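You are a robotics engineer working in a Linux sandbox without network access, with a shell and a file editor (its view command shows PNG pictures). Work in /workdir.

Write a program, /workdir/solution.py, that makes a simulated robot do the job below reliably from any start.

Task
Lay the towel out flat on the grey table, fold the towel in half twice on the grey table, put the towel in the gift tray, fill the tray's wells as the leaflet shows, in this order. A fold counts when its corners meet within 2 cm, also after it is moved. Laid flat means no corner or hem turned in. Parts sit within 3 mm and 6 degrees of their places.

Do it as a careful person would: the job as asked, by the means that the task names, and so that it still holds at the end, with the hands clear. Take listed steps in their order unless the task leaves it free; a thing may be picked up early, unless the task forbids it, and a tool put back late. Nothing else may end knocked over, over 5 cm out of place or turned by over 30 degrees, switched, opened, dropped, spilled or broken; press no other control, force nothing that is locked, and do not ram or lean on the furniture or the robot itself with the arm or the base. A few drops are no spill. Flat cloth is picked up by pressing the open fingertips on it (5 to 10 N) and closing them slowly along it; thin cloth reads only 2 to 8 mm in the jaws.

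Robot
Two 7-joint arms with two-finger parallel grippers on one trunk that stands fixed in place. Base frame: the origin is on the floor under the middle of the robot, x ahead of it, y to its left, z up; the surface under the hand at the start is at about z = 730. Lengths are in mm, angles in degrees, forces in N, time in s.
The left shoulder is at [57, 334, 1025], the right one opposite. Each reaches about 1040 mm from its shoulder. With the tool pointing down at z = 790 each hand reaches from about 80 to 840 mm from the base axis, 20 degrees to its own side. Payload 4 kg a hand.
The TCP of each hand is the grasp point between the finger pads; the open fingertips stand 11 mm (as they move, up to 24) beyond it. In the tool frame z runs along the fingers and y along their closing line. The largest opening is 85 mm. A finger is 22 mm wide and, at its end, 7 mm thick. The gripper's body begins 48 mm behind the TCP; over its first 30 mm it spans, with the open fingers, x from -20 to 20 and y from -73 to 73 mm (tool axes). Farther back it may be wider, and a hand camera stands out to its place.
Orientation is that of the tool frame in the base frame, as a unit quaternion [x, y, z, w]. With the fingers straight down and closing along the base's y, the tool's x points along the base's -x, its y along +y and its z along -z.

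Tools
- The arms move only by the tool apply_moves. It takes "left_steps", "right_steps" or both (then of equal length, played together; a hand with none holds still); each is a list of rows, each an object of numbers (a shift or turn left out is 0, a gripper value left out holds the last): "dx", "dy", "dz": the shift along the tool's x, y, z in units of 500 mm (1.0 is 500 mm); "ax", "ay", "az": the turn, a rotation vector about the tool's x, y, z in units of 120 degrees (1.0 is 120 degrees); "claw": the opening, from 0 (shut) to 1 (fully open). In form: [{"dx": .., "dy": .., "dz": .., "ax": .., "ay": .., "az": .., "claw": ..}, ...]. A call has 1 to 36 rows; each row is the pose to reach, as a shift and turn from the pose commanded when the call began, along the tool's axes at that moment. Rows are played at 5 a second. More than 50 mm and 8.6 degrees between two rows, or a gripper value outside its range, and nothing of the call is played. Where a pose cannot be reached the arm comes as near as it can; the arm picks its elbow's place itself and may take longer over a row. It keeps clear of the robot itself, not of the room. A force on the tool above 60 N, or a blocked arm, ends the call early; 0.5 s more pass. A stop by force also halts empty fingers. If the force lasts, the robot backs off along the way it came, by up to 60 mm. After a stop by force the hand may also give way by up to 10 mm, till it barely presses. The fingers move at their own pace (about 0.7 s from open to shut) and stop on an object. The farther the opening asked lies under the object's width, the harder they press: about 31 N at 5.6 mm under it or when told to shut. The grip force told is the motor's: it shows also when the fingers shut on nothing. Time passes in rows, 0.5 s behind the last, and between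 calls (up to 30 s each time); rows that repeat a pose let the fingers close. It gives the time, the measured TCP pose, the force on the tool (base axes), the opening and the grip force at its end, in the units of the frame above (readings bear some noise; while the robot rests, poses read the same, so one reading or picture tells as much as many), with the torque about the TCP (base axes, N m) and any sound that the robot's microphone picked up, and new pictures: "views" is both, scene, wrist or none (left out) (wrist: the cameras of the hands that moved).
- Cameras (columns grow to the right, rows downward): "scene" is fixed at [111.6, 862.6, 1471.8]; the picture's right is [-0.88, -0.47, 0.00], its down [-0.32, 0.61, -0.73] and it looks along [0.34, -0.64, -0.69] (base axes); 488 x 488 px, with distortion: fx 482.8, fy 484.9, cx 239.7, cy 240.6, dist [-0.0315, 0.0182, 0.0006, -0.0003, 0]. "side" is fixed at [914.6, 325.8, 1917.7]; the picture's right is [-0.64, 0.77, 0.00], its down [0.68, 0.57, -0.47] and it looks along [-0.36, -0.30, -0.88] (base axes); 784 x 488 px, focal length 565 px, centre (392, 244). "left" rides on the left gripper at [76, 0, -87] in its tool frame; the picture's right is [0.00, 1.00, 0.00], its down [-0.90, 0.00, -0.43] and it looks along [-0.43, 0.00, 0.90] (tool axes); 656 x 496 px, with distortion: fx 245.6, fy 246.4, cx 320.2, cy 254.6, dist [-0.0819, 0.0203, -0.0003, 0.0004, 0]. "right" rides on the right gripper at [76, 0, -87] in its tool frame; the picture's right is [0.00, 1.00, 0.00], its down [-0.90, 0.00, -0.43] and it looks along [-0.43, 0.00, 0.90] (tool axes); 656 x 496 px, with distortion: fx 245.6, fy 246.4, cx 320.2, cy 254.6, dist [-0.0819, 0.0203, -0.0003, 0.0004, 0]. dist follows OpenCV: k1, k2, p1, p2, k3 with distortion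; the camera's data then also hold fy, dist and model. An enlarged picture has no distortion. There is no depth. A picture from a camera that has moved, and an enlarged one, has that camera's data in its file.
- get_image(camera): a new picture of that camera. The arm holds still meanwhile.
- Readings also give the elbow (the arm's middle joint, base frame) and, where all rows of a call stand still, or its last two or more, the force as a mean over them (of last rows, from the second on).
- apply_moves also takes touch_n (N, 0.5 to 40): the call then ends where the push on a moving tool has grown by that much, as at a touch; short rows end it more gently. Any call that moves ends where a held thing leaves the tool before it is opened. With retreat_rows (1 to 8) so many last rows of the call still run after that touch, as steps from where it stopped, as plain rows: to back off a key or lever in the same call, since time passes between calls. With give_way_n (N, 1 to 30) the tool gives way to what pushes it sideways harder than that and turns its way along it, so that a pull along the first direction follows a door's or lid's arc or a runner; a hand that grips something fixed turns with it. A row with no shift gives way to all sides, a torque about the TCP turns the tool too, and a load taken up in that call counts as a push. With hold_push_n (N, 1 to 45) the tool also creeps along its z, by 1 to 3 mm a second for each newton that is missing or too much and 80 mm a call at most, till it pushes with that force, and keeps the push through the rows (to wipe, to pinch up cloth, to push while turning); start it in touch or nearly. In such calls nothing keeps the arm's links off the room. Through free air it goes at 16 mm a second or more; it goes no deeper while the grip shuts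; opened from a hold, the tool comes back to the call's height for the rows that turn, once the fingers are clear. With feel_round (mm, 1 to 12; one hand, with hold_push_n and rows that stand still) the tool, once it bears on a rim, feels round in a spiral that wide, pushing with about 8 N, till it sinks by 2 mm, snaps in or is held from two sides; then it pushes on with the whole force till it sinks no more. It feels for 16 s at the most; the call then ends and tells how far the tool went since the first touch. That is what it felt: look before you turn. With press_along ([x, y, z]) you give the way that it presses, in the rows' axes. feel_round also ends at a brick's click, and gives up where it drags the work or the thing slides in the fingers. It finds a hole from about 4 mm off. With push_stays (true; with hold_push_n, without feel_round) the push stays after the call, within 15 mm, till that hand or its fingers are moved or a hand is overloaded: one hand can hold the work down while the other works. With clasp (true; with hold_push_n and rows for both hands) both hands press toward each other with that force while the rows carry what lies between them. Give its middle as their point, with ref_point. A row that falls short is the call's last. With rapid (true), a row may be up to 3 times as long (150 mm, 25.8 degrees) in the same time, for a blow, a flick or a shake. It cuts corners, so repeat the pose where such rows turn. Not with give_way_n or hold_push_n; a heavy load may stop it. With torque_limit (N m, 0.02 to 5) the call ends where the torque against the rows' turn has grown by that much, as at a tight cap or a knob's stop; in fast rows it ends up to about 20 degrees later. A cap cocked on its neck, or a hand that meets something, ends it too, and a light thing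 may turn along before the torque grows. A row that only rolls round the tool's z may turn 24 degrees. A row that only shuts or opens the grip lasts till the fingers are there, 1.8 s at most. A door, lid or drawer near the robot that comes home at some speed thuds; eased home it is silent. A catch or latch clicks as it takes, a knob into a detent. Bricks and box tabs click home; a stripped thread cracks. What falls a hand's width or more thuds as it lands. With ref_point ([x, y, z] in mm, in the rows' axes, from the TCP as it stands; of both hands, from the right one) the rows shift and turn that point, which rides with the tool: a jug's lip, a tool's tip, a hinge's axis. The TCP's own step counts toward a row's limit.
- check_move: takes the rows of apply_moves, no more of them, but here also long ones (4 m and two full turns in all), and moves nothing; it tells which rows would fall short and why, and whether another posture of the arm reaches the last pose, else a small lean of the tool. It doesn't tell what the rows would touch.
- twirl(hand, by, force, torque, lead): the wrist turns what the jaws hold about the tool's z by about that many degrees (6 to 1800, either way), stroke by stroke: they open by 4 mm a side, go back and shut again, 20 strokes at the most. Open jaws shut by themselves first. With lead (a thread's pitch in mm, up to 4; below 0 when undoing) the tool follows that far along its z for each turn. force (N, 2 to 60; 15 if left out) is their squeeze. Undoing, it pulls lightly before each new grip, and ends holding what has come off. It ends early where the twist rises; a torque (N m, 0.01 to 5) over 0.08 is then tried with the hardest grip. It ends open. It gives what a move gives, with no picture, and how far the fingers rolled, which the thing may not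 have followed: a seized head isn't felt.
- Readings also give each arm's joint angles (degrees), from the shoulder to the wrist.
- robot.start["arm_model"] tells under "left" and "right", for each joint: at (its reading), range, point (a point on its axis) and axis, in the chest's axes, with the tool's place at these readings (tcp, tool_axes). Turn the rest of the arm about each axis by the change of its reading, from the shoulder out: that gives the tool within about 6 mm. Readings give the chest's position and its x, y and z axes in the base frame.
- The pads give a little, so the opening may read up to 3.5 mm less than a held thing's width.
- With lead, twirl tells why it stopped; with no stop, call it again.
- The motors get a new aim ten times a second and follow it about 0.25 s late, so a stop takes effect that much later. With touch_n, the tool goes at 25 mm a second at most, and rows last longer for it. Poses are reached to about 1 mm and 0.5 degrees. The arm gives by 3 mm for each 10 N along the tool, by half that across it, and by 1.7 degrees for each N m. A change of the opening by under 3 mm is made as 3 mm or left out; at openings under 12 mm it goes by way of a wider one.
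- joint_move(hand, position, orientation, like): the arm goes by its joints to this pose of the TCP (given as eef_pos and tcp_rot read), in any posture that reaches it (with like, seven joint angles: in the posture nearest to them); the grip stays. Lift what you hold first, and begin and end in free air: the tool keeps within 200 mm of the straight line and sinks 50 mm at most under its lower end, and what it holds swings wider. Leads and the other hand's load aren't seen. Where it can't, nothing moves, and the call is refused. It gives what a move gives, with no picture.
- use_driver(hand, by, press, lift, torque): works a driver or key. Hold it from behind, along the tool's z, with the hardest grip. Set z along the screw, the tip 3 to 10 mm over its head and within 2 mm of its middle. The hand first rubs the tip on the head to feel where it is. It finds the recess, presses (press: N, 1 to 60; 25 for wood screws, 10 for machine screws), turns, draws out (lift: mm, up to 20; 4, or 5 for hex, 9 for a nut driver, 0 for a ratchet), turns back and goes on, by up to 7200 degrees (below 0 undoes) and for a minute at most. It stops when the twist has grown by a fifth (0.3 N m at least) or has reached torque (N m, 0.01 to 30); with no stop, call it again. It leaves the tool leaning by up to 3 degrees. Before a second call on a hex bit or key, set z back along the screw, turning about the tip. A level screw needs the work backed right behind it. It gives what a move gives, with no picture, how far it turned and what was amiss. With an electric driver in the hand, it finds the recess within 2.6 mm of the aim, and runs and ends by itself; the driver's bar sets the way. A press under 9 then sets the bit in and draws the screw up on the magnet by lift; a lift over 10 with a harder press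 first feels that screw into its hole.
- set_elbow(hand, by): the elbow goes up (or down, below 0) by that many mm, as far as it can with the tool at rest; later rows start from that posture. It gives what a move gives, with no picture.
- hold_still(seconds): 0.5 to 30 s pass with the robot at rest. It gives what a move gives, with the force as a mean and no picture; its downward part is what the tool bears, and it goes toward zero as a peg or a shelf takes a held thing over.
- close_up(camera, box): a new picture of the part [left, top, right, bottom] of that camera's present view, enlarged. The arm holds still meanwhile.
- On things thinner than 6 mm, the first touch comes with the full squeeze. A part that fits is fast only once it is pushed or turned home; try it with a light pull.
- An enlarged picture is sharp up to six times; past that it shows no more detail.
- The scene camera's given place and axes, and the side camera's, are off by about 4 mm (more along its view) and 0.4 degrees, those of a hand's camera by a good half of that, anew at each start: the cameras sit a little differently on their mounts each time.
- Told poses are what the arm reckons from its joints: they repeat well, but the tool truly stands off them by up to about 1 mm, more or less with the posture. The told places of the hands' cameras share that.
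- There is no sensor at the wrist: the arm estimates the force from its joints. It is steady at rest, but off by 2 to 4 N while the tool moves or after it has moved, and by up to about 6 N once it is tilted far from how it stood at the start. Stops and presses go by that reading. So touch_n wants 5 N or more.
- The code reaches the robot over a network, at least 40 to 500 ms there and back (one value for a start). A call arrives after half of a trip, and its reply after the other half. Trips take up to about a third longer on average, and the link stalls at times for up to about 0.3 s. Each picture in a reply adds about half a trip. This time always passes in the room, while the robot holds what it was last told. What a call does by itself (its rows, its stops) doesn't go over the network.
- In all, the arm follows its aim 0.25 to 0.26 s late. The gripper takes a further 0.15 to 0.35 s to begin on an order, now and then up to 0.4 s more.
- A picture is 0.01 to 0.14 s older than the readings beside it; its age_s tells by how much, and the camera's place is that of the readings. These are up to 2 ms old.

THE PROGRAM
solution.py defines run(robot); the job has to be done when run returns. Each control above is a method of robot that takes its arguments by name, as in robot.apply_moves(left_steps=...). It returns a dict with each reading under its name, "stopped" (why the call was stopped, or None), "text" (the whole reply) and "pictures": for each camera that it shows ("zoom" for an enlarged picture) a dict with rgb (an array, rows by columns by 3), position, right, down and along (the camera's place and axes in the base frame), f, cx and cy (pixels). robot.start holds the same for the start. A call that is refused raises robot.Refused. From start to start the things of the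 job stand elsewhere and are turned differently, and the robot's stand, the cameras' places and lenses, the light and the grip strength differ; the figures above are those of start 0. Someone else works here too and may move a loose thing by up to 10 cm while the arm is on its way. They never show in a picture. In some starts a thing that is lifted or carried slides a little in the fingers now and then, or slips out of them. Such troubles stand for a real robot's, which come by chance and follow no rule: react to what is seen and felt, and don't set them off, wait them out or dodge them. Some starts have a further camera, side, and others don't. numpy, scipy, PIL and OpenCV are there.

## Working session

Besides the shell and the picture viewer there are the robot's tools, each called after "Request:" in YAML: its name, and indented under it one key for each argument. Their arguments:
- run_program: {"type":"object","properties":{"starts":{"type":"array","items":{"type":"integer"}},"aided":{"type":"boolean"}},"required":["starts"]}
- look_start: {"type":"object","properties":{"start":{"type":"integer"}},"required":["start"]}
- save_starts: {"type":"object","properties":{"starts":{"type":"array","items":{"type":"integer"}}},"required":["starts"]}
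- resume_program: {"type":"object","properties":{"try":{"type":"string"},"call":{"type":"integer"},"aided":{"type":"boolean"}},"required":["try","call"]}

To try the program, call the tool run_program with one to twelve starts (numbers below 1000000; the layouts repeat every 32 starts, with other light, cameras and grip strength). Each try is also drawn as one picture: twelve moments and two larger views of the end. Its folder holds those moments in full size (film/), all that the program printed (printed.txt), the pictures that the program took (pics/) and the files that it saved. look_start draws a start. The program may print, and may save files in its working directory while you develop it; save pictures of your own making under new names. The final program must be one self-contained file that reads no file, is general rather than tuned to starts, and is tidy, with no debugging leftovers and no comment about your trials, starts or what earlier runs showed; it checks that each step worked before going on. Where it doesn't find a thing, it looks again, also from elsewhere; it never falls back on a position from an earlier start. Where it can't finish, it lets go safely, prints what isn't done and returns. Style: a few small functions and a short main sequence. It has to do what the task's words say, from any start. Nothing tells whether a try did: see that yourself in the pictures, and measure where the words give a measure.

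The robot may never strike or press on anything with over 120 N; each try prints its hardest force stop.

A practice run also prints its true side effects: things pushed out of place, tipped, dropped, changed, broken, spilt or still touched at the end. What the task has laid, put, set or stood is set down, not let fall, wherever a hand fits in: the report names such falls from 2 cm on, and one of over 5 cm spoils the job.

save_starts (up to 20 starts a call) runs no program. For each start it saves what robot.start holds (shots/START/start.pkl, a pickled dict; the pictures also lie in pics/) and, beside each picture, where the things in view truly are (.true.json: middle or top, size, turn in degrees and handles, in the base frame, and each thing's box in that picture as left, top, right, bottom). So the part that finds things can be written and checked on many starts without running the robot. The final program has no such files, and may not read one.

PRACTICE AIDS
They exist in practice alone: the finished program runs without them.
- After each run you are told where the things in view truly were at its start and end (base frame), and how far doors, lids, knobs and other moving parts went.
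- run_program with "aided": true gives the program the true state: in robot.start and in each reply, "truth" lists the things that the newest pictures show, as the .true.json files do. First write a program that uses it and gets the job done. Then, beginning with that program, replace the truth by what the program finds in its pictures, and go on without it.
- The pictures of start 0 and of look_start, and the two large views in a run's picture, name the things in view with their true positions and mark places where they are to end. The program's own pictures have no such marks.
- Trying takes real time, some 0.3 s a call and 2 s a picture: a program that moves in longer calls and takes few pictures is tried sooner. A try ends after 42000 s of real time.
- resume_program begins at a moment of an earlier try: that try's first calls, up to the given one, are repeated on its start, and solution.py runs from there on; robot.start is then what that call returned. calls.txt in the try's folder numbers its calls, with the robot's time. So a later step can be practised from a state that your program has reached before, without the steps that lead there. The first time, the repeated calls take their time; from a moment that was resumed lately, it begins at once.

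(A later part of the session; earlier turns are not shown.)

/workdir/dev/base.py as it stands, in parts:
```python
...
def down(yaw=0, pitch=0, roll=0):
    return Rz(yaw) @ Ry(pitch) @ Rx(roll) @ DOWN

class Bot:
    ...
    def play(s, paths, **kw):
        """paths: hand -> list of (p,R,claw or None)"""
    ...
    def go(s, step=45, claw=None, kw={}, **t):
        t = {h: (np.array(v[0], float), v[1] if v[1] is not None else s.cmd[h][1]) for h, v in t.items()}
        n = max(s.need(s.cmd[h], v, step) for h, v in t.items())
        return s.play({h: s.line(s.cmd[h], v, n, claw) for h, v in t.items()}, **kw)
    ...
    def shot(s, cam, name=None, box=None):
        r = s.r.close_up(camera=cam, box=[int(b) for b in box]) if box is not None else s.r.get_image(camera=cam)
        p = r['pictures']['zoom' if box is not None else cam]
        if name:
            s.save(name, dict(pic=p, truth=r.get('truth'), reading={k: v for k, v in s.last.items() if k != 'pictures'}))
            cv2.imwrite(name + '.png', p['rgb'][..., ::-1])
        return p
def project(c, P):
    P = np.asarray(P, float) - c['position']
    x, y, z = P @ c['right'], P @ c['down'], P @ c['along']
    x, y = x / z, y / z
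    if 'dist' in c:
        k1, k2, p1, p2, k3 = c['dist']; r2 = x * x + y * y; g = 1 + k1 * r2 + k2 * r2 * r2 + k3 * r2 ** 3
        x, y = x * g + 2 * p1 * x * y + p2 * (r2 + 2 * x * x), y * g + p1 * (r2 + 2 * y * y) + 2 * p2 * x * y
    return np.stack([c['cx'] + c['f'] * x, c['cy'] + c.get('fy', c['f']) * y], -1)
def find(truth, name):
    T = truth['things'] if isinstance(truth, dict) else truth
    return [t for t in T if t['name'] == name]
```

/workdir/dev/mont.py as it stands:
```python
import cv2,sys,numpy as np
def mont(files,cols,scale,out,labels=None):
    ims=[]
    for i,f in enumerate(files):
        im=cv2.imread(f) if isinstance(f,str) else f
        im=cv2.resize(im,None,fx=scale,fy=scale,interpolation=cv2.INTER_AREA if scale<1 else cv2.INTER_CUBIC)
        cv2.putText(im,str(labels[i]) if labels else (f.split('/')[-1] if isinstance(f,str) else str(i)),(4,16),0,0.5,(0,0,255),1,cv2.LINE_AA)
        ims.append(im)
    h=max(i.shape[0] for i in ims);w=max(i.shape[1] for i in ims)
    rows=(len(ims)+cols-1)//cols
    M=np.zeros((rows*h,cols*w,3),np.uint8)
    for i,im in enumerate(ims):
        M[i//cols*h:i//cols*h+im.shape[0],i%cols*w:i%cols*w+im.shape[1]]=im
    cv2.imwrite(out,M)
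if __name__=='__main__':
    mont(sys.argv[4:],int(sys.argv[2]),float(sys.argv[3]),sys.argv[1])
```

View /workdir/dev/m.png

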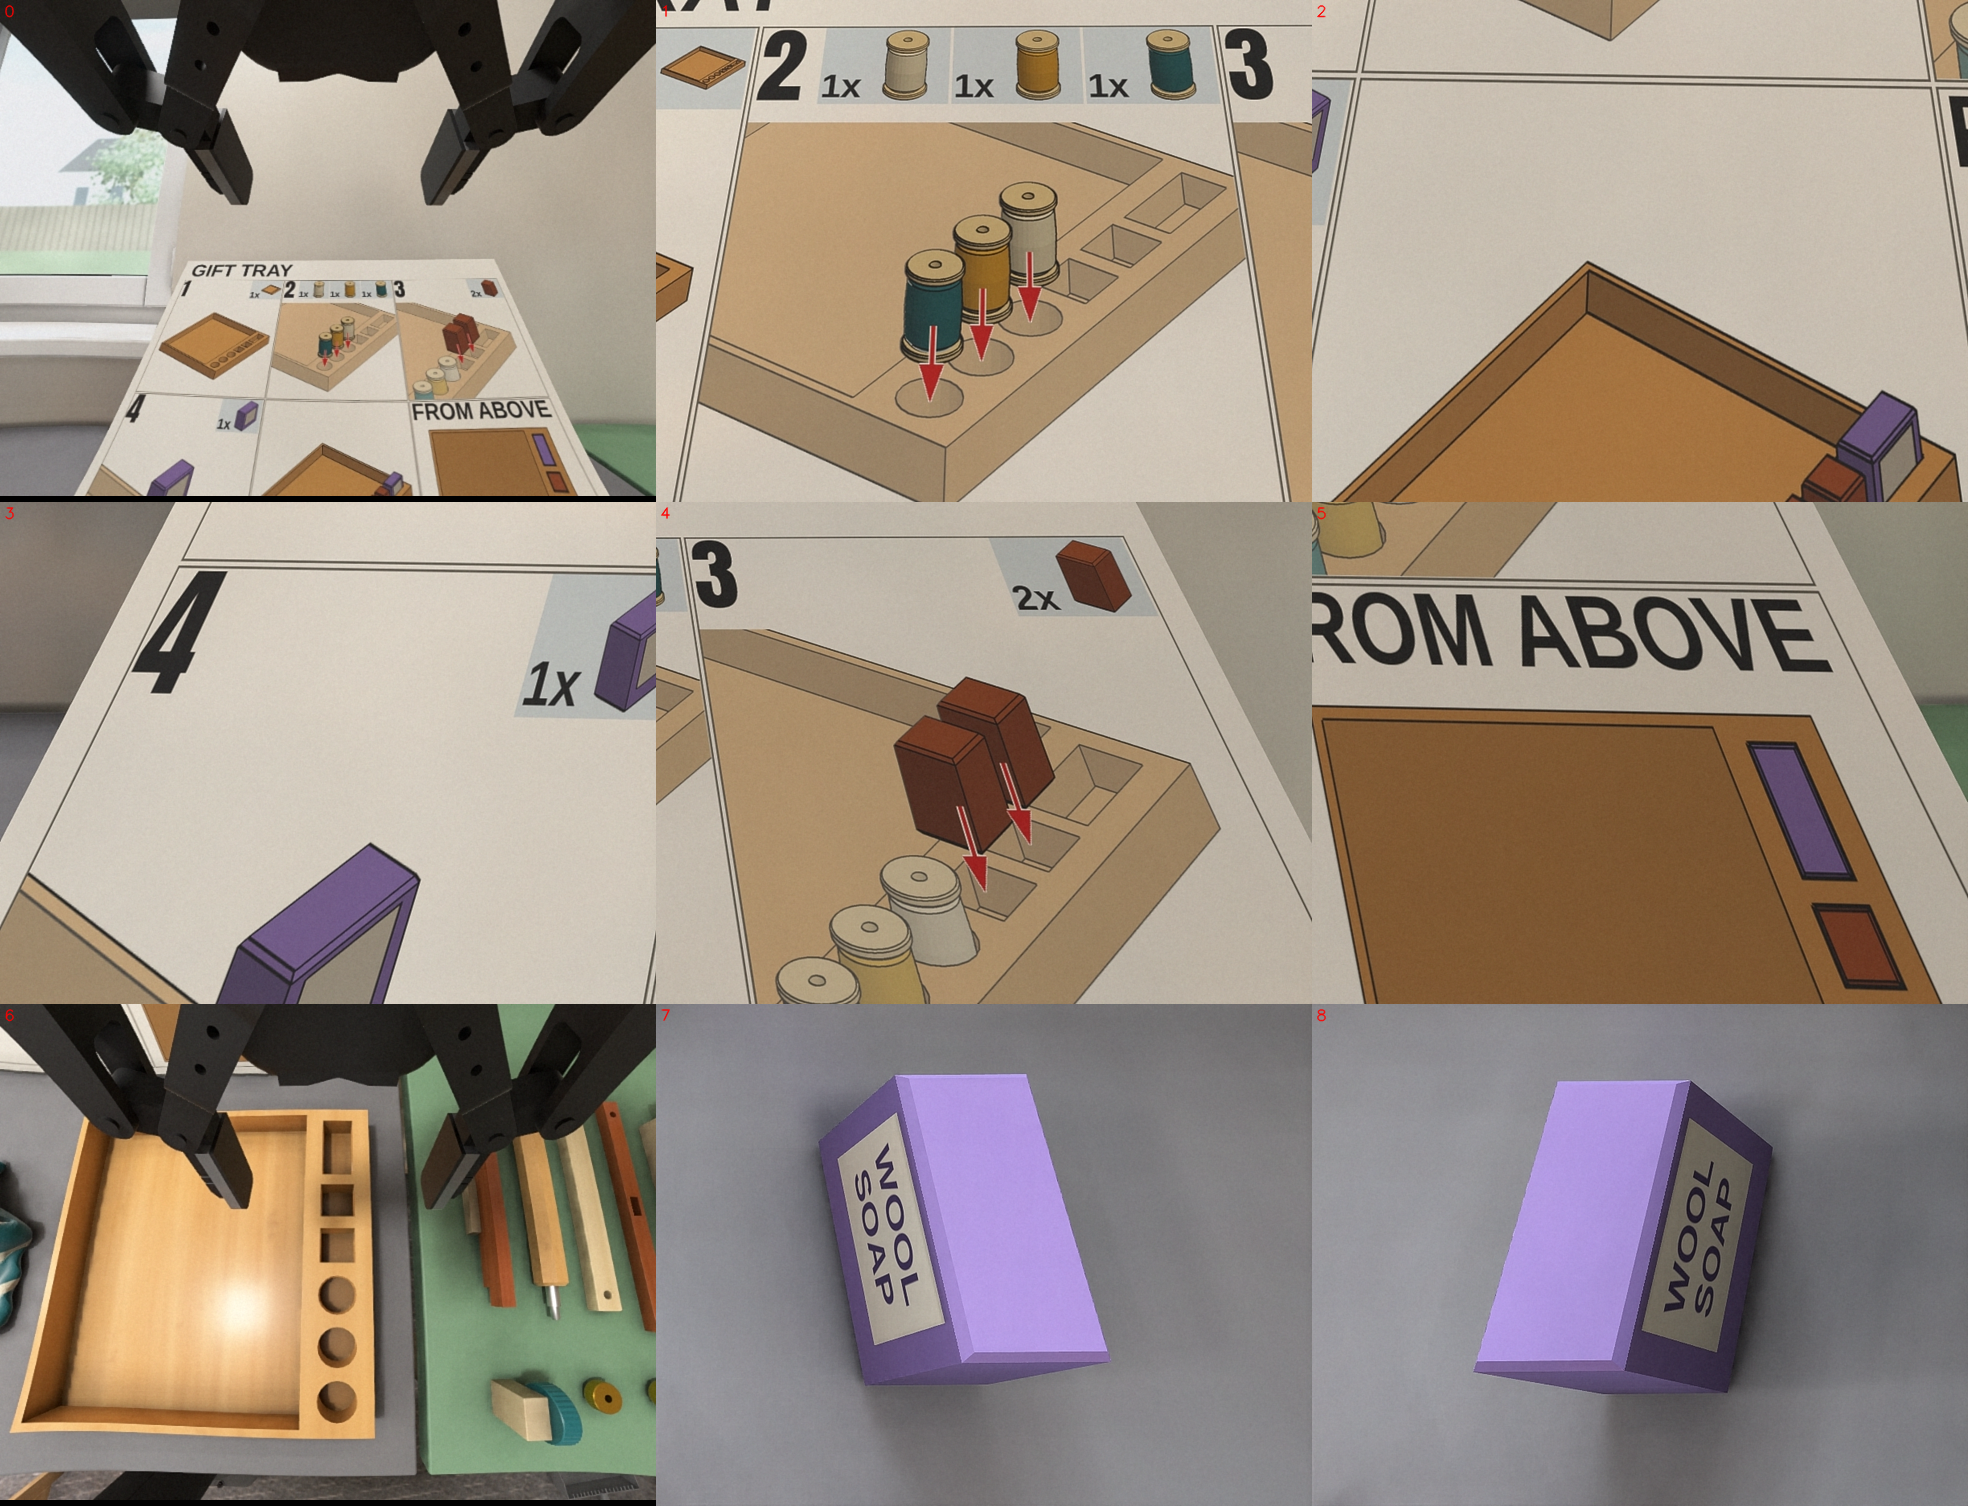

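View /workdir/dev/m2.png

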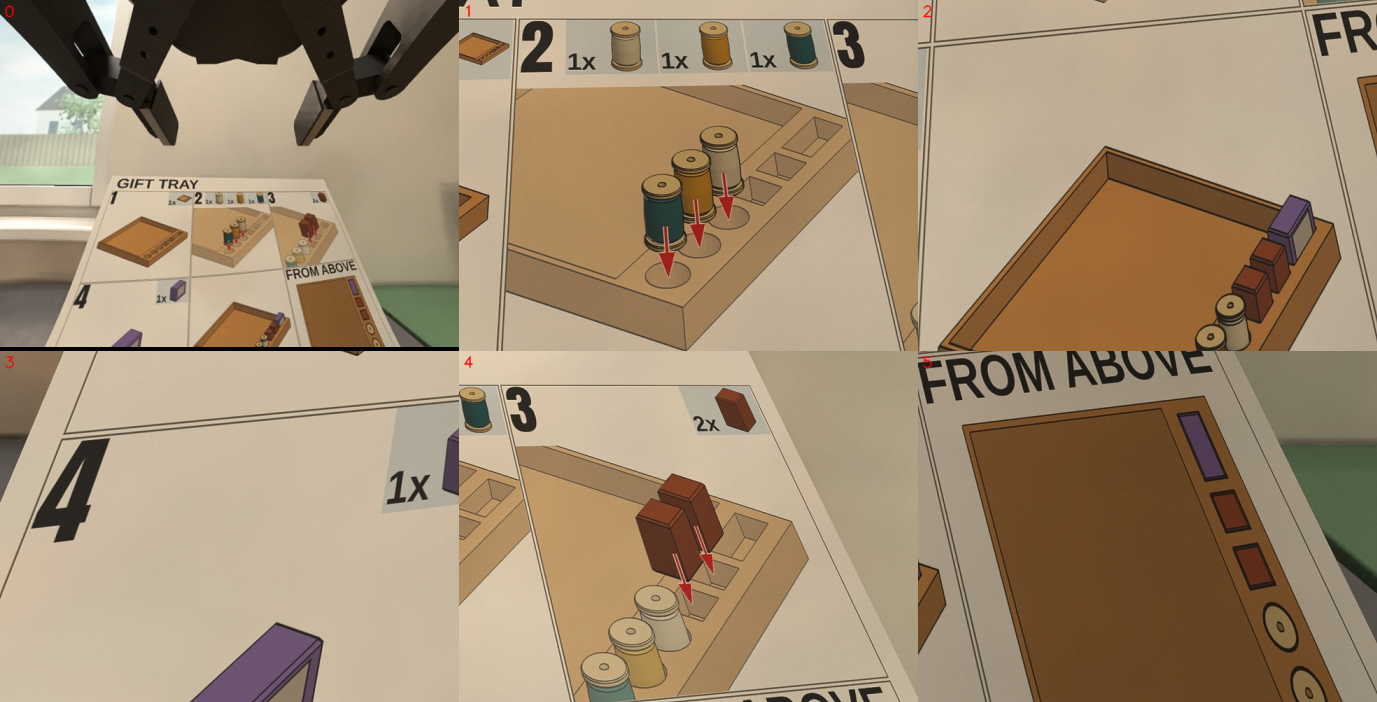

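```bash
cd /workdir; cat >> dev/base.py <<'E'
def tw(b):
    r=b.r.get_image(camera='scene'); t=find(r['truth'],'towel')
    if t: print('   towel',t[0]['own_corners'],t[0]['lies_open'],t[0]['top_z'])
    return t[0] if t else None
def rd(b,h,tag=''):
    L=b.last; print(tag,'t',L['clock'],h,L[h+'_eef_pos'],'F',L[h+'_contact_force'],'w',L[h+'_width'],'g',L[h+'_gripper_force'],L['stopped'],'real %.0f'%(time.time()-T0))
T0=time.time()
def zoom_at(b,cam,P,size,name):
    p=b.last['pictures'].get(cam) if cam in('scene','side') else None
    p=b.r.start['pictures'][cam] if cam in('scene','side') else b.shot(cam)
    px=project(p,P); H,W=p['rgb'].shape[:2]
    s=size*p['f']/((np.array(P)-p['position'])@p['along'])/2; sy=min(s*H/W,H/2-1); s=min(s,W/2-1)
    x=np.clip(px[0],s,W-s-1);y=np.clip(px[1],sy,H-sy-1)
    return b.shot(cam,name,[x-s,y-sy,x+s,y+sy])
E
cat > dev/e2.py <<'E'
def run(robot):
    b = Bot(robot)
    c=np.array(find(robot.start['truth'],'towel')[0]['own_corners'])
    p=c[2]+[22,5,0]; h='right'
    b.go(right=([p[0],p[1],800],down(0)),claw=45); rd(b,h,'above')
    b.shot(h,'a0')
    r=b.go(right=([p[0],p[1],735],down(0)),step=5,kw=dict(touch_n=6)); rd(b,h,'touch'); print(r['text'])
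    b.shot(h,'a1')
    P,R=b.cmd[h]
    r=b.play({h:[(P,R,w) for w in np.linspace(42,0,10)]+[(P,R,0)]*2},hold_push_n=7); rd(b,h,'pinch'); print(r['text'])
    b.shot(h,'a2')
    b.go(right=([p[0]+30,p[1]+30,850],None),step=25); rd(b,h,'lift'); tw(b)
    b.shot(h,'a3')
    b.go(right=([500,20,1200],None),step=30); rd(b,h,'lift'); tw(b)
    b.r.hold_still(seconds=2); tw(b)
    b.shot(h,'a4')
    zoom_at(b,'scene',[500,20,1000],600,'a5')
    b.go(left=([500,330,1000],down(-90,-65)));rd(b,'left')
    b.shot('left','a6')
E
cat dev/base.py dev/e2.py > solution.py
```

```text
(no output)
```

Request:
run_program:
  starts: [0]
  aided: true

```text
start 0: the program ran to its end; ended at 33 s after 17 calls; force stops 0; side effects: guest towel is still touched; picture: runs/005_start0/film.png
truly, at the start (base frame, mm): towel middle [500.0, 28.0, 753.0], its own corners [[529.0, 143.0, 732.0], [468.0, 47.0, 731.0], [390.0, -45.0, 741.0], [596.0, 47.0, 731.0]], 20% lying open; grey table top [615.0, 55.0, 730.0], turned -90.0 degrees; gift tray top [475.0, -249.0, 735.0], turned -90.0 degrees; cedar block middle [533.0, 384.0, 752.0], turned -123.0 degrees; cedar block middle [598.0, 389.0, 752.0], turned 35.0 degrees; soap bar middle [672.0, 325.0, 752.0], turned 90.0 degrees; teal mending spool middle [537.0, 472.0, 753.0], turned 121.0 degrees; yellow mending spool middle [374.0, 297.0, 753.0], turned -55.0 degrees; cream mending spool middle [383.0, 491.0, 753.0], turned 59.0 degrees; gift tray leaflet middle [790.0, -116.0, 863.0], turned -92.0 degrees; gift tray middle [475.0, -275.0, 745.0], turned -90.0 degrees
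truly, at the end (base frame, mm): towel middle [527.0, 18.0, 943.0], its own corners [[499.0, 33.0, 731.0], [473.0, -32.0, 950.0], [477.0, 17.0, 1158.0], [521.0, 8.0, 808.0]], 8% lying open; grey table top [615.0, 55.0, 730.0], turned -90.0 degrees; gift tray top [475.0, -249.0, 735.0], turned -90.0 degrees; cedar block middle [533.0, 384.0, 752.0], turned -123.0 degrees; cedar block middle [598.0, 389.0, 752.0], turned 35.0 degrees; soap bar middle [672.0, 325.0, 752.0], turned 90.0 degrees; teal mending spool middle [537.0, 472.0, 753.0], turned 121.0 degrees; yellow mending spool middle [374.0, 297.0, 753.0], turned -55.0 degrees; cream mending spool middle [383.0, 491.0, 753.0], turned 59.0 degrees
 on the row's line, as far along as the tool got real 6
clock: 5.6
left_eef_pos: [471.2, 273.0, 1078.9]
left_tcp_rot: [-0.001, 1.0, -0.001, 0.002]
left_contact_force: [-0.1, 0.1, 0.5]
left_moment: [0.04, -0.03, -0.01]
left_width: 85.2
left_gripper_force: 0.0
left_joint angles: [-34.1, 25.7, -65.0, 82.6, 23.2, 86.0, 149.7]
left_elbow: [201.9, 437.0, 1406.0]
right_eef_pos: [412.0, -40.1, 754.2]
right_tcp_rot: [0.0, 1.0, -0.002, 0.0]
right_contact_force: [-0.4, -0.4, 1.5]
right_moment: [0.05, -0.19, -0.02]
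right_width: 45.1
right_gripper_force: 0.0
right_joint angles: [22.8, 47.0, -25.5, 103.7, 32.0, 36.8, 112.5]
right_elbow: [344.0, -216.9, 1313.9]
right joints allow a turn about the tool's z of: [360.0, -90.0]
chest position: [-0.1, 0.1, 1024.8]
chest axes: [[1.0, 0.0, 0.0], [0.0, 1.0, 0.0], [0.0, 0.0, 1.0]]
stopped in row 11 (right hand): the force on the tool changed by as much as was asked; the commanded pose now lies on the row's line, as far along as the tool got
pinch t 15.2 right [413.1, -39.0, 756.5] F [-0.6, -1.7, 7.9] w 4.1 g 7.2 None real 41
clock: 15.2
left_eef_pos: [471.1, 273.0, 1079.0]
left_tcp_rot: [-0.001, 1.0, -0.001, 0.002]
left_contact_force: [-0.2, 0.1, 0.8]
left_mean force: [-0.07, 0.16, 0.65]
left_moment: [0.05, -0.05, 0.0]
left_width: 85.2
left_gripper_force: 0.1
left_joint angles: [-34.1, 25.7, -65.0, 82.6, 23.2, 86.0, 149.7]
left_elbow: [201.9, 437.0, 1406.0]
right_eef_pos: [413.1, -39.0, 756.5]
right_tcp_rot: [0.001, 1.0, -0.001, 0.004]
right_contact_force: [-0.6, -1.7, 7.9]
right_mean force: [-0.51, -1.63, 6.94]
right_moment: [0.1, -0.17, 0.01]
right_width: 4.1
right_gripper_force: 7.2
right_joint angles: [23.0, 46.7, -25.5, 103.8, 32.3, 36.7, 112.1]
right_elbow: [342.1, -217.0, 1315.9]
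right joints allow a turn about the tool's z of: [360.0, -90.0]
chest position: [-0.2, 0.1, 1024.8]
chest axes: [[1.0, 0.0, 0.0001], [0.0, 1.0, 0.0], [-0.0001, 0.0, 1.0]]
lift t 17.8 right [441.3, -10.8, 846.3] F [-0.5, -0.9, -0.2] w 3.1 g 4.7 None real 51
   towel [[531.0, 148.0, 733.0], [467.0, 51.0, 731.0], [420.0, -10.0, 828.0], [597.0, 46.0, 731.0]] 0.17 844.0
lift t 23.7 right [498.8, 16.2, 1176.3] F [-0.6, 0.1, 0.1] w 3.1 g 4.5 None real 70
   towel [[499.0, 33.0, 731.0], [461.0, -22.0, 950.0], [477.0, 17.0, 1158.0], [524.0, 13.0, 808.0]] 0.09 1172.0
   towel [[499.0, 33.0, 731.0], [472.0, -32.0, 951.0], [477.0, 17.0, 1158.0], [521.0, 9.0, 808.0]] 0.08 1172.0
 t 32.3 left [491.6, 313.9, 1021.7] F [2.7, -3.3, -1.2] w 85.2 g 0.2 None real 95
```

```bash
cd /workdir; cd runs/005_start0; python3 ../../dev/mont.py ../../dev/m.png 3 0.9 a?.png; head -5 printed.txt
```

```text
above t 1.9 right [411.8, -39.7, 799.5] F [0.5, 0.4, 0.1] w 45.1 g 0.1 None real 1
STOP stopped in row 11 (right hand): the force on the tool changed by as much as was asked; the commanded pose now lies on the row's line, as far along as the tool got
touch t 5.6 right [412.0, -40.1, 754.2] F [-0.4, -0.4, 1.5] w 45.1 g 0.0 stopped in row 11 (right hand): the force on the tool changed by as much as was asked; the commanded pose now lies on the row's line, as far along as the tool got real 6
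clock: 5.6
left_eef_pos: [471.2, 273.0, 1078.9]
```

View /workdir/dev/m.png

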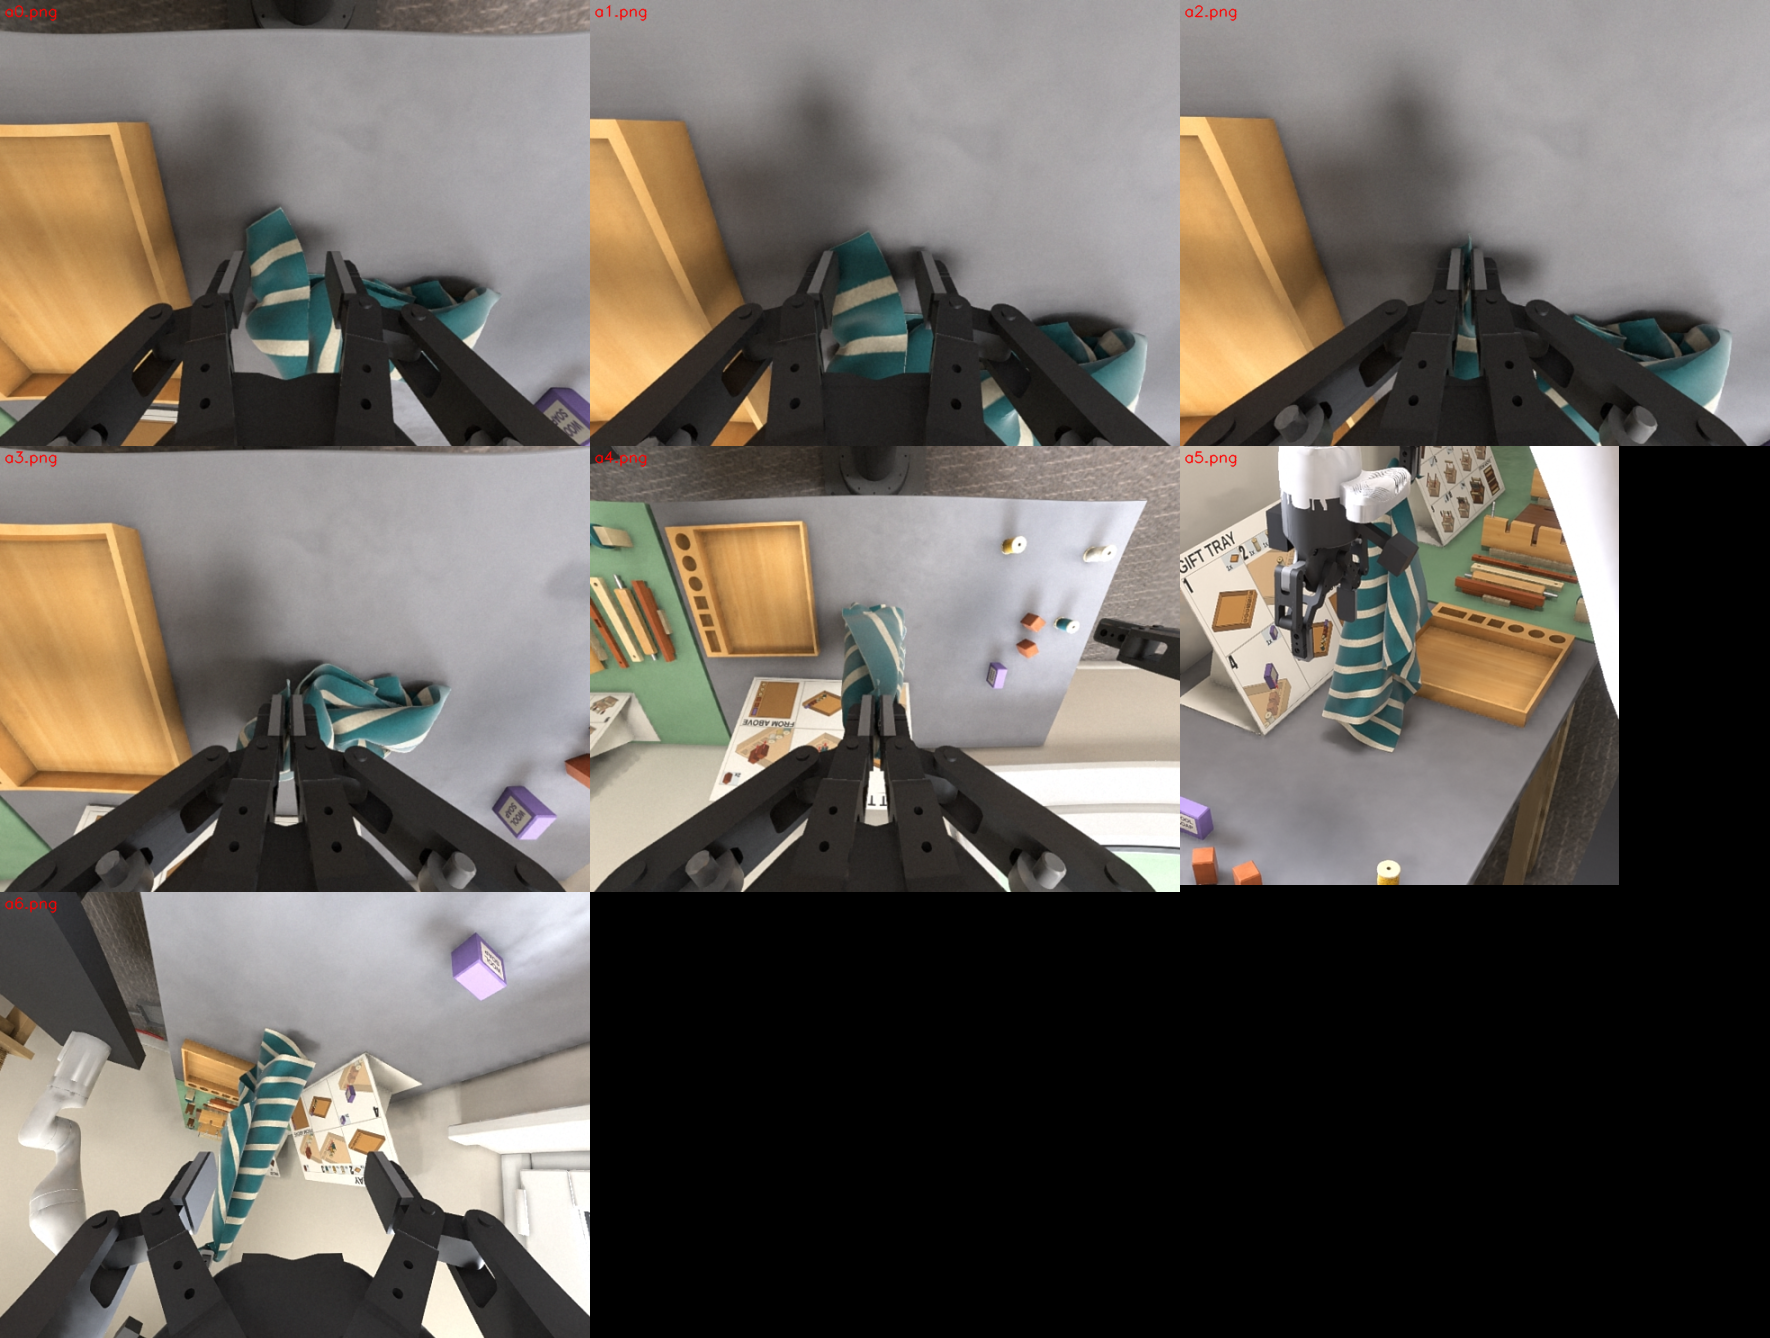

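```bash
cd /workdir; cat > dev/kin.py <<'E'
import numpy as np,pickle,sys
sys.path.insert(0,'/workdir/dev')
from base import *
from scipy.optimize import least_squares
st=pickle.load(open('/workdir/shots/0/start.pkl','rb'))
M=st['arm_model']; C=np.array(st['chest position'])
def fk(h,q,pts=False):
    m=M[h]; R=np.eye(3); t=np.zeros(3); P=[]
    for a,p,ax,qq in zip(m['at'],m['point'],m['axis'],q):
        p=np.array(p);ax=np.array(ax)/np.linalg.norm(ax)
        P.append(R@p+t+C)
        r=Rot.from_rotvec(ax*np.radians(qq-a)).as_matrix()
        t=R@(p-r@p)+t; R=R@r
    out=(R@m['tcp']+t+C, R@np.array(m['tool_axes']).T)
    return (*out,P) if pts else out
def ik(h,p,R,q0=None,w=0.02):
    m=M[h]; q0=np.array(m['at'] if q0 is None else q0); lo,hi=np.array(m['range']).T
    def f(q):
        a,b=fk(h,q); return np.r_[a-p,np.degrees(Rot.from_matrix(b@R.T).as_rotvec())*3,w*(q-q0)]
    r=least_squares(f,np.clip(q0,lo+1,hi-1),bounds=(lo,hi))
    return r.x,np.linalg.norm(r.fun[:6])
if __name__=='__main__':
    for z in (755,900,1000,1100,1150,1200):
        print('z',z)
        for x in (200,300,400,500,600,700,800):
            print(x,' '.join('%4s'%('.' if e>2 else int(q[6])) for y in range(-400,801,100) for q,e in [ik('left',np.array([x,y,z]),down(0))]))
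E
python3 dev/kin.py
```

```text
z 755
200    .   81   73   68   66   37    .    .    .    .  172    .    .
300    .   93   86   82   80   77   68   81  107  141  169  174    .
400    .  108   99   96   96   98  104  114  131  151  169  174    .
500    .    .  114  110  110  114  120  130  143  157  172  174    .
600    .    .    .  126  125  127  133  142  152  164  174    .    .
700    .    .    .    .  144  143  147  154  163  174    .    .    .
800    .    .    .    .    .    .    .    .    .    .    .    .    .
z 900
200    .   85   79   78   82   96  122  116  131  157  174  174    .
300    .   97   90   90   94  105  124  149  159  172  174  174    .
400    .    .  103  102  105  113  126  141  156  169  174  174    .
500    .    .  119  114  116  122  131  143  155  167  174    .    .
600    .    .    .  131  129  132  139  148  159  170  174    .    .
700    .    .    .    .    .  147  151  158  167  174    .    .    .
800    .    .    .    .    .    .    .    .    .    .    .    .    .
z 1000
200    .   90   83   83   91  126  162  110  129  153  174    .    .
300    .  106   94   94  101  117  153  132  145  164  174  174    .
400    .    .  107  106  110  120  135  153  166  174  174  174    .
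500    .    .    .  118  120  127  137  149  161  173  174    .    .
600    .    .    .    .  133  136  143  153  163  174  174    .    .
700    .    .    .    .    .  159  157  163  173    .    .    .    .
800    .    .    .    .    .    .    .    .    .    .    .    .    .
z 1100
200    .    .   87   87   96  138  164  174  174  174  174    .    .
300    .    .  100   98  105  124  161  174  144  163  174    .    .
400    .    .    .  110  114  125  141  160  173  174  174    .    .
500    .    .    .  127  125  131  141  153  165  174  174    .    .
600    .    .    .    .    .  143  148  157  168  174    .    .    .
700    .    .    .    .    .    .    .    .    .    .    .    .    .
800    .    .    .    .    .    .    .    .    .    .    .    .    .
z 1150
200    .    .   90   88   97  139  164  174  174  174    .    .    .
300    .    .  109  100  106  125  161  174  174  165  174    .    .
400    .    .    .  113  116  126  142  162  174  174  174    .    .
500    .    .    .    .  128  133  142  155  167  174    .    .    .
600    .    .    .    .    .  154  152  160  171    .    .    .    .
700    .    .    .    .    .    .    .    .    .    .    .    .    .
800    .    .    .    .    .    .    .    .    .    .    .    .    .
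z 1200
200    .    .    .   90   97  137  163  174  174  174    .    .    .
300    .    .    .  103  107  124  160  174  174  168    .    .    .
400    .    .    .    .  118  127  142  161  174  174    .    .    .
500    .    .    .    .    .  136  144  156  169  174    .    .    .
600    .    .    .    .    .    .    .    .    .    .    .    .    .
700    .    .    .    .    .    .    .    .    .    .    .    .    .
800    .    .    .    .    .    .    .    .    .    .    .    .    .
```

```bash
cd /workdir; cat >> dev/base.py <<'E'
def tipz(w): return 730+25.3-(57-np.sqrt(57**2-max(w/2-5,0)**2))
def pinch(b, w=36, rows=3, f=7, **t):
    """t: hand=(xy,R)"""
    b.go(**{h:([*v[0][:2],800],v[1]) for h,v in t.items()},claw=w)
    b.go(**{h:([*v[0][:2],tipz(w)+3],v[1]) for h,v in t.items()},step=15)
    r=b.play({h:[(*b.cmd[h],c) for c in [w,w]+list(np.linspace(w,0,rows+1)[1:])] for h in t},hold_push_n=f)
    for h in t: rd(b,h,'pinch')
def top(b,h,c,name,z=950,zoom=520):
    b.go(**{h:([c[0]+10,c[1],z],down(0,10))},claw=85)
    zoom_at(b,h,[c[0],c[1],730],zoom,name)
E
cat > dev/e3.py <<'E'
def run(robot):
    b = Bot(robot)
    c=np.array(find(robot.start['truth'],'towel')[0]['own_corners'])
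    b.go(right=([420,-60,900],down(0)))
    pinch(b,w=45,right=(c[2]+[18,3,0],down(0)))
    b.go(right=([420,-120,830],None),step=25); t=tw(b); c=np.array(t['own_corners'])
    b.go(left=([c[3][0]-15,c[3][1]-10,860],down(0)))
    b.shot('left','a0')
    pinch(b,left=(c[3]+[-15,-12,0],down(0)))
    b.shot('left','a1')
    b.go(left=([540,60,1050],None),right=([480,-120,1050],None),step=25); tw(b)
    b.go(left=([520,225,1050],down(45)),right=([520,-95,1050],down(-45)),step=25); tw(b);rd(b,'left');rd(b,'right')
    b.shot('left','a2');b.shot('right','a3');zoom_at(b,'scene',[520,60,900],600,'a4')
    b.go(left=([520,232,1050],None),right=([520,-102,1050],None),step=25); tw(b);rd(b,'left');rd(b,'right')
    b.go(left=([520,239,1050],None),right=([520,-109,1050],None),step=25); tw(b);rd(b,'left');rd(b,'right')
    zoom_at(b,'side',[520,60,900],600,'a5')
E
cat dev/base.py dev/e3.py > solution.py
```

```text
(no output)
```

Request:
run_program:
  starts: [0,32]
  aided: true

```text
start 0: the program ran to its end; ended at 43 s after 24 calls; force stops 0; side effects: guest towel is still touched; picture: runs/006_start0/film.png
truly, at the start (base frame, mm): towel middle [500.0, 28.0, 753.0], its own corners [[529.0, 143.0, 732.0], [468.0, 47.0, 731.0], [390.0, -45.0, 741.0], [596.0, 47.0, 731.0]], 20% lying open; grey table top [615.0, 55.0, 730.0], turned -90.0 degrees; gift tray top [475.0, -249.0, 735.0], turned -90.0 degrees; cedar block middle [533.0, 384.0, 752.0], turned -123.0 degrees; cedar block middle [598.0, 389.0, 752.0], turned 35.0 degrees; soap bar middle [672.0, 325.0, 752.0], turned 90.0 degrees; teal mending spool middle [537.0, 472.0, 753.0], turned 121.0 degrees; yellow mending spool middle [374.0, 297.0, 753.0], turned -55.0 degrees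; cream mending spool middle [383.0, 491.0, 753.0], turned 59.0 degrees; gift tray leaflet middle [790.0, -116.0, 863.0], turned -92.0 degrees; gift tray middle [475.0, -275.0, 745.0], turned -90.0 degrees
truly, at the end (base frame, mm): towel middle [516.0, 57.0, 903.0], its own corners [[518.0, 267.0, 776.0], [494.0, -122.0, 760.0], [509.0, -95.0, 1028.0], [530.0, 245.0, 1022.0]], 14% lying open; grey table top [615.0, 55.0, 730.0], turned -90.0 degrees; gift tray top [475.0, -249.0, 735.0], turned -90.0 degrees; cedar block middle [533.0, 384.0, 752.0], turned -123.0 degrees; cedar block middle [598.0, 389.0, 752.0], turned 35.0 degrees; soap bar middle [672.0, 325.0, 752.0], turned 90.0 degrees; teal mending spool middle [537.0, 472.0, 753.0], turned 121.0 degrees; yellow mending spool middle [374.0, 297.0, 753.0], turned -55.0 degrees; cream mending spool middle [383.0, 491.0, 753.0], turned 59.0 degrees; gift tray leaflet middle [790.0, -116.0, 863.0], turned -92.0 degrees; gift tray middle [475.0, -275.0, 745.0], turned -90.0 degrees
pinch t 12.7 right [408.4, -41.2, 755.8] F [-2.1, -1.2, 7.8] w 3.1 g 6.6 None real 32
   towel [[494.0, 141.0, 733.0], [451.0, 12.0, 731.0], [403.0, -121.0, 808.0], [586.0, 27.0, 731.0]] 0.23 830.0
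pinch t 29.1 left [572.0, 13.5, 756.1] F [2.5, 0.5, 7.0] w 2.9 g 9.9 None real 90
   towel [[590.0, 95.0, 784.0], [444.0, -97.0, 798.0], [465.0, -121.0, 1028.0], [556.0, 60.0, 1020.0]] 0.17 1043.0
   towel [[532.0, 260.0, 778.0], [484.0, -120.0, 762.0], [510.0, -85.0, 1028.0], [530.0, 235.0, 1022.0]] 0.15 1037.0
 t 35.9 left [520.6, 224.5, 1046.7] F [0.5, -2.6, -0.3] w 2.9 g 9.2 None real 121
 t 35.9 right [520.7, -96.0, 1046.2] F [0.2, 0.5, 0.0] w 2.9 g 4.7 None real 121
   towel [[520.0, 266.0, 776.0], [495.0, -122.0, 760.0], [509.0, -91.0, 1028.0], [530.0, 240.0, 1022.0]] 0.14 1038.0
 t 39.3 left [520.7, 230.2, 1046.8] F [0.6, -2.8, -0.8] w 2.9 g 10.0 None real 136
 t 39.3 right [520.9, -101.7, 1046.1] F [0.0, 3.5, 0.2] w 4.1 g 8.5 None real 136
   towel [[516.0, 265.0, 775.0], [501.0, -126.0, 760.0], [509.0, -95.0, 1028.0], [529.0, 244.0, 1022.0]] 0.13 1041.0
 t 41.2 left [520.0, 234.5, 1046.9] F [1.9, -7.3, 0.6] w 2.9 g 10.0 None real 143
 t 41.2 right [520.1, -106.4, 1046.1] F [-0.4, 6.4, -0.3] w 4.8 g 10.1 None real 143

start 32: the program ran to its end; ended at 30 s after 24 calls; force stops 0; side effects: guest towel is still touched; picture: runs/006_start32/film.png
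truly, at the start (base frame, mm): towel middle [500.0, 28.0, 753.0], its own corners [[529.0, 143.0, 732.0], [468.0, 48.0, 731.0], [390.0, -45.0, 741.0], [596.0, 47.0, 731.0]], 20% lying open; grey table top [615.0, 55.0, 730.0], turned -90.0 degrees; gift tray top [475.0, -249.0, 735.0], turned -90.0 degrees; cedar block middle [533.0, 385.0, 752.0], turned -123.0 degrees; cedar block middle [598.0, 389.0, 752.0], turned 35.0 degrees; soap bar middle [672.0, 325.0, 752.0], turned 90.0 degrees; teal mending spool middle [537.0, 472.0, 753.0], turned 121.0 degrees; yellow mending spool middle [374.0, 297.0, 753.0], turned -55.0 degrees; cream mending spool middle [383.0, 491.0, 753.0], turned 59.0 degrees; gift tray middle [475.0, -275.0, 745.0], turned -90.0 degrees; gift tray leaflet middle [790.0, -116.0, 863.0], turned -92.0 degrees
truly, at the end (base frame, mm): towel middle [523.0, 56.0, 914.0], its own corners [[510.0, 263.0, 776.0], [516.0, -129.0, 775.0], [501.0, -97.0, 1034.0], [531.0, 241.0, 1026.0]], 11% lying open; grey table top [615.0, 55.0, 730.0], turned -90.0 degrees; gift tray top [475.0, -249.0, 735.0], turned -90.0 degrees; cedar block middle [533.0, 385.0, 752.0], turned -123.0 degrees; cedar block middle [598.0, 389.0, 752.0], turned 35.0 degrees; soap bar middle [672.0, 325.0, 752.0], turned 90.0 degrees; teal mending spool middle [537.0, 472.0, 753.0], turned 121.0 degrees; yellow mending spool middle [374.0, 297.0, 753.0], turned -55.0 degrees; cream mending spool middle [383.0, 491.0, 753.0], turned 59.0 degrees; gift tray leaflet middle [790.0, -116.0, 863.0], turned -92.0 degrees; gift tray middle [475.0, -275.0, 745.0], turned -90.0 degrees
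pinch t 6.8 right [408.3, -41.6, 755.8] F [-2.3, -2.7, 5.4] w 2.4 g 31.8 None real 13
   towel [[497.0, 143.0, 734.0], [452.0, 17.0, 731.0], [399.0, -121.0, 810.0], [587.0, 35.0, 731.0]] 0.23 821.0
pinch t 22.7 left [572.5, 21.8, 755.6] F [0.4, 0.9, 6.2] w 2.7 g 8.9 None real 68
   towel [[571.0, 39.0, 784.0], [470.0, -132.0, 775.0], [460.0, -122.0, 1030.0], [552.0, 59.0, 1024.0]] 0.18 1041.0
   towel [[507.0, 197.0, 783.0], [466.0, -143.0, 778.0], [485.0, -99.0, 1030.0], [542.0, 135.0, 1023.0]] 0.17 1041.0
 t 27.2 left [531.1, 130.8, 1046.6] F [0.5, 0.3, -0.1] w 2.7 g 8.3 None real 88
 t 27.2 right [503.4, -107.3, 1045.8] F [-3.2, 0.0, -0.1] w 2.4 g 31.9 None real 88
   towel [[512.0, 261.0, 778.0], [513.0, -131.0, 776.0], [502.0, -93.0, 1034.0], [532.0, 237.0, 1026.0]] 0.13 1045.0
 t 29.2 left [520.6, 232.4, 1049.5] F [0.4, 0.6, 0.8] w 2.7 g 8.2 None real 98
 t 29.2 right [520.3, -101.6, 1049.8] F [-2.1, 0.2, -0.3] w 2.4 g 32.2 None real 98
   towel [[505.0, 264.0, 776.0], [511.0, -125.0, 776.0], [501.0, -97.0, 1034.0], [531.0, 241.0, 1026.0]] 0.11 1045.0
 t 30.1 left [520.2, 236.7, 1049.2] F [0.7, -4.8, -0.4] w 2.7 g 9.0 None real 102
 t 30.1 right [519.4, -105.9, 1050.2] F [-2.3, 6.5, -0.3] w 2.4 g 31.6 None real 102
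```

```bash
cd /workdir; ls runs; cat runs/*6_start0/printed.txt; tail -1 runs/*6_start32/printed.txt
```

```text
003_start0
004_start0
004_start6
005_start0
006_start0
006_start32
pinch t 12.7 right [408.4, -41.2, 755.8] F [-2.1, -1.2, 7.8] w 3.1 g 6.6 None real 32
   towel [[494.0, 141.0, 733.0], [451.0, 12.0, 731.0], [403.0, -121.0, 808.0], [586.0, 27.0, 731.0]] 0.23 830.0
pinch t 29.1 left [572.0, 13.5, 756.1] F [2.5, 0.5, 7.0] w 2.9 g 9.9 None real 90
   towel [[590.0, 95.0, 784.0], [444.0, -97.0, 798.0], [465.0, -121.0, 1028.0], [556.0, 60.0, 1020.0]] 0.17 1043.0
   towel [[532.0, 260.0, 778.0], [484.0, -120.0, 762.0], [510.0, -85.0, 1028.0], [530.0, 235.0, 1022.0]] 0.15 1037.0
 t 35.9 left [520.6, 224.5, 1046.7] F [0.5, -2.6, -0.3] w 2.9 g 9.2 None real 121
 t 35.9 right [520.7, -96.0, 1046.2] F [0.2, 0.5, 0.0] w 2.9 g 4.7 None real 121
   towel [[520.0, 266.0, 776.0], [495.0, -122.0, 760.0], [509.0, -91.0, 1028.0], [530.0, 240.0, 1022.0]] 0.14 1038.0
 t 39.3 left [520.7, 230.2, 1046.8] F [0.6, -2.8, -0.8] w 2.9 g 10.0 None real 136
 t 39.3 right [520.9, -101.7, 1046.1] F [0.0, 3.5, 0.2] w 4.1 g 8.5 None real 136
   towel [[516.0, 265.0, 775.0], [501.0, -126.0, 760.0], [509.0, -95.0, 1028.0], [529.0, 244.0, 1022.0]] 0.13 1041.0
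 t 41.2 left [520.0, 234.5, 1046.9] F [1.9, -7.3, 0.6] w 2.9 g 10.0 None real 143
 t 41.2 right [520.1, -106.4, 1046.1] F [-0.4, 6.4, -0.3] w 4.8 g 10.1 None real 143
 t 30.1 right [519.4, -105.9, 1050.2] F [-2.3, 6.5, -0.3] w 2.4 g 31.6 None real 102
```

```bash
cd /workdir; cd runs/006_start0; python3 ../../dev/mont.py ../../dev/m.png 3 0.9 a?.png; cat calls.txt | tr '\n' ';'; echo; cat ../006_start32/calls.txt | tr '\n' ';'
```

```text
1 1.7 s apply_moves;2 3.2 s apply_moves;3 4.7 s apply_moves;4 12.7 s apply_moves;5 14.6 s apply_moves;6 15.0 s get_image;7 17.8 s apply_moves;8 18.2 s get_image;9 20.2 s apply_moves;10 21.7 s apply_moves;11 29.1 s apply_moves;12 29.5 s get_image;13 33.0 s apply_moves;14 33.4 s get_image;15 35.9 s apply_moves;16 36.2 s get_image;17 36.8 s get_image;18 37.5 s get_image;19 38.0 s close_up;20 39.3 s apply_moves;21 39.7 s get_image;22 41.2 s apply_moves;23 41.6 s get_image;24 42.2 s close_up;
1 1.7 s apply_moves;2 2.9 s apply_moves;3 4.0 s apply_moves;4 6.8 s apply_moves;5 8.4 s apply_moves;6 8.4 s get_image;7 11.6 s apply_moves;8 11.7 s get_image;9 14.0 s apply_moves;10 15.1 s apply_moves;11 22.7 s apply_moves;12 22.8 s get_image;13 25.8 s apply_moves;14 25.8 s get_image;15 27.2 s apply_moves;16 27.3 s get_image;17 27.4 s get_image;18 27.5 s get_image;19 27.6 s close_up;20 29.2 s apply_moves;21 29.3 s get_image;22 30.1 s apply_moves;23 30.1 s get_image;24 30.2 s close_up;
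```

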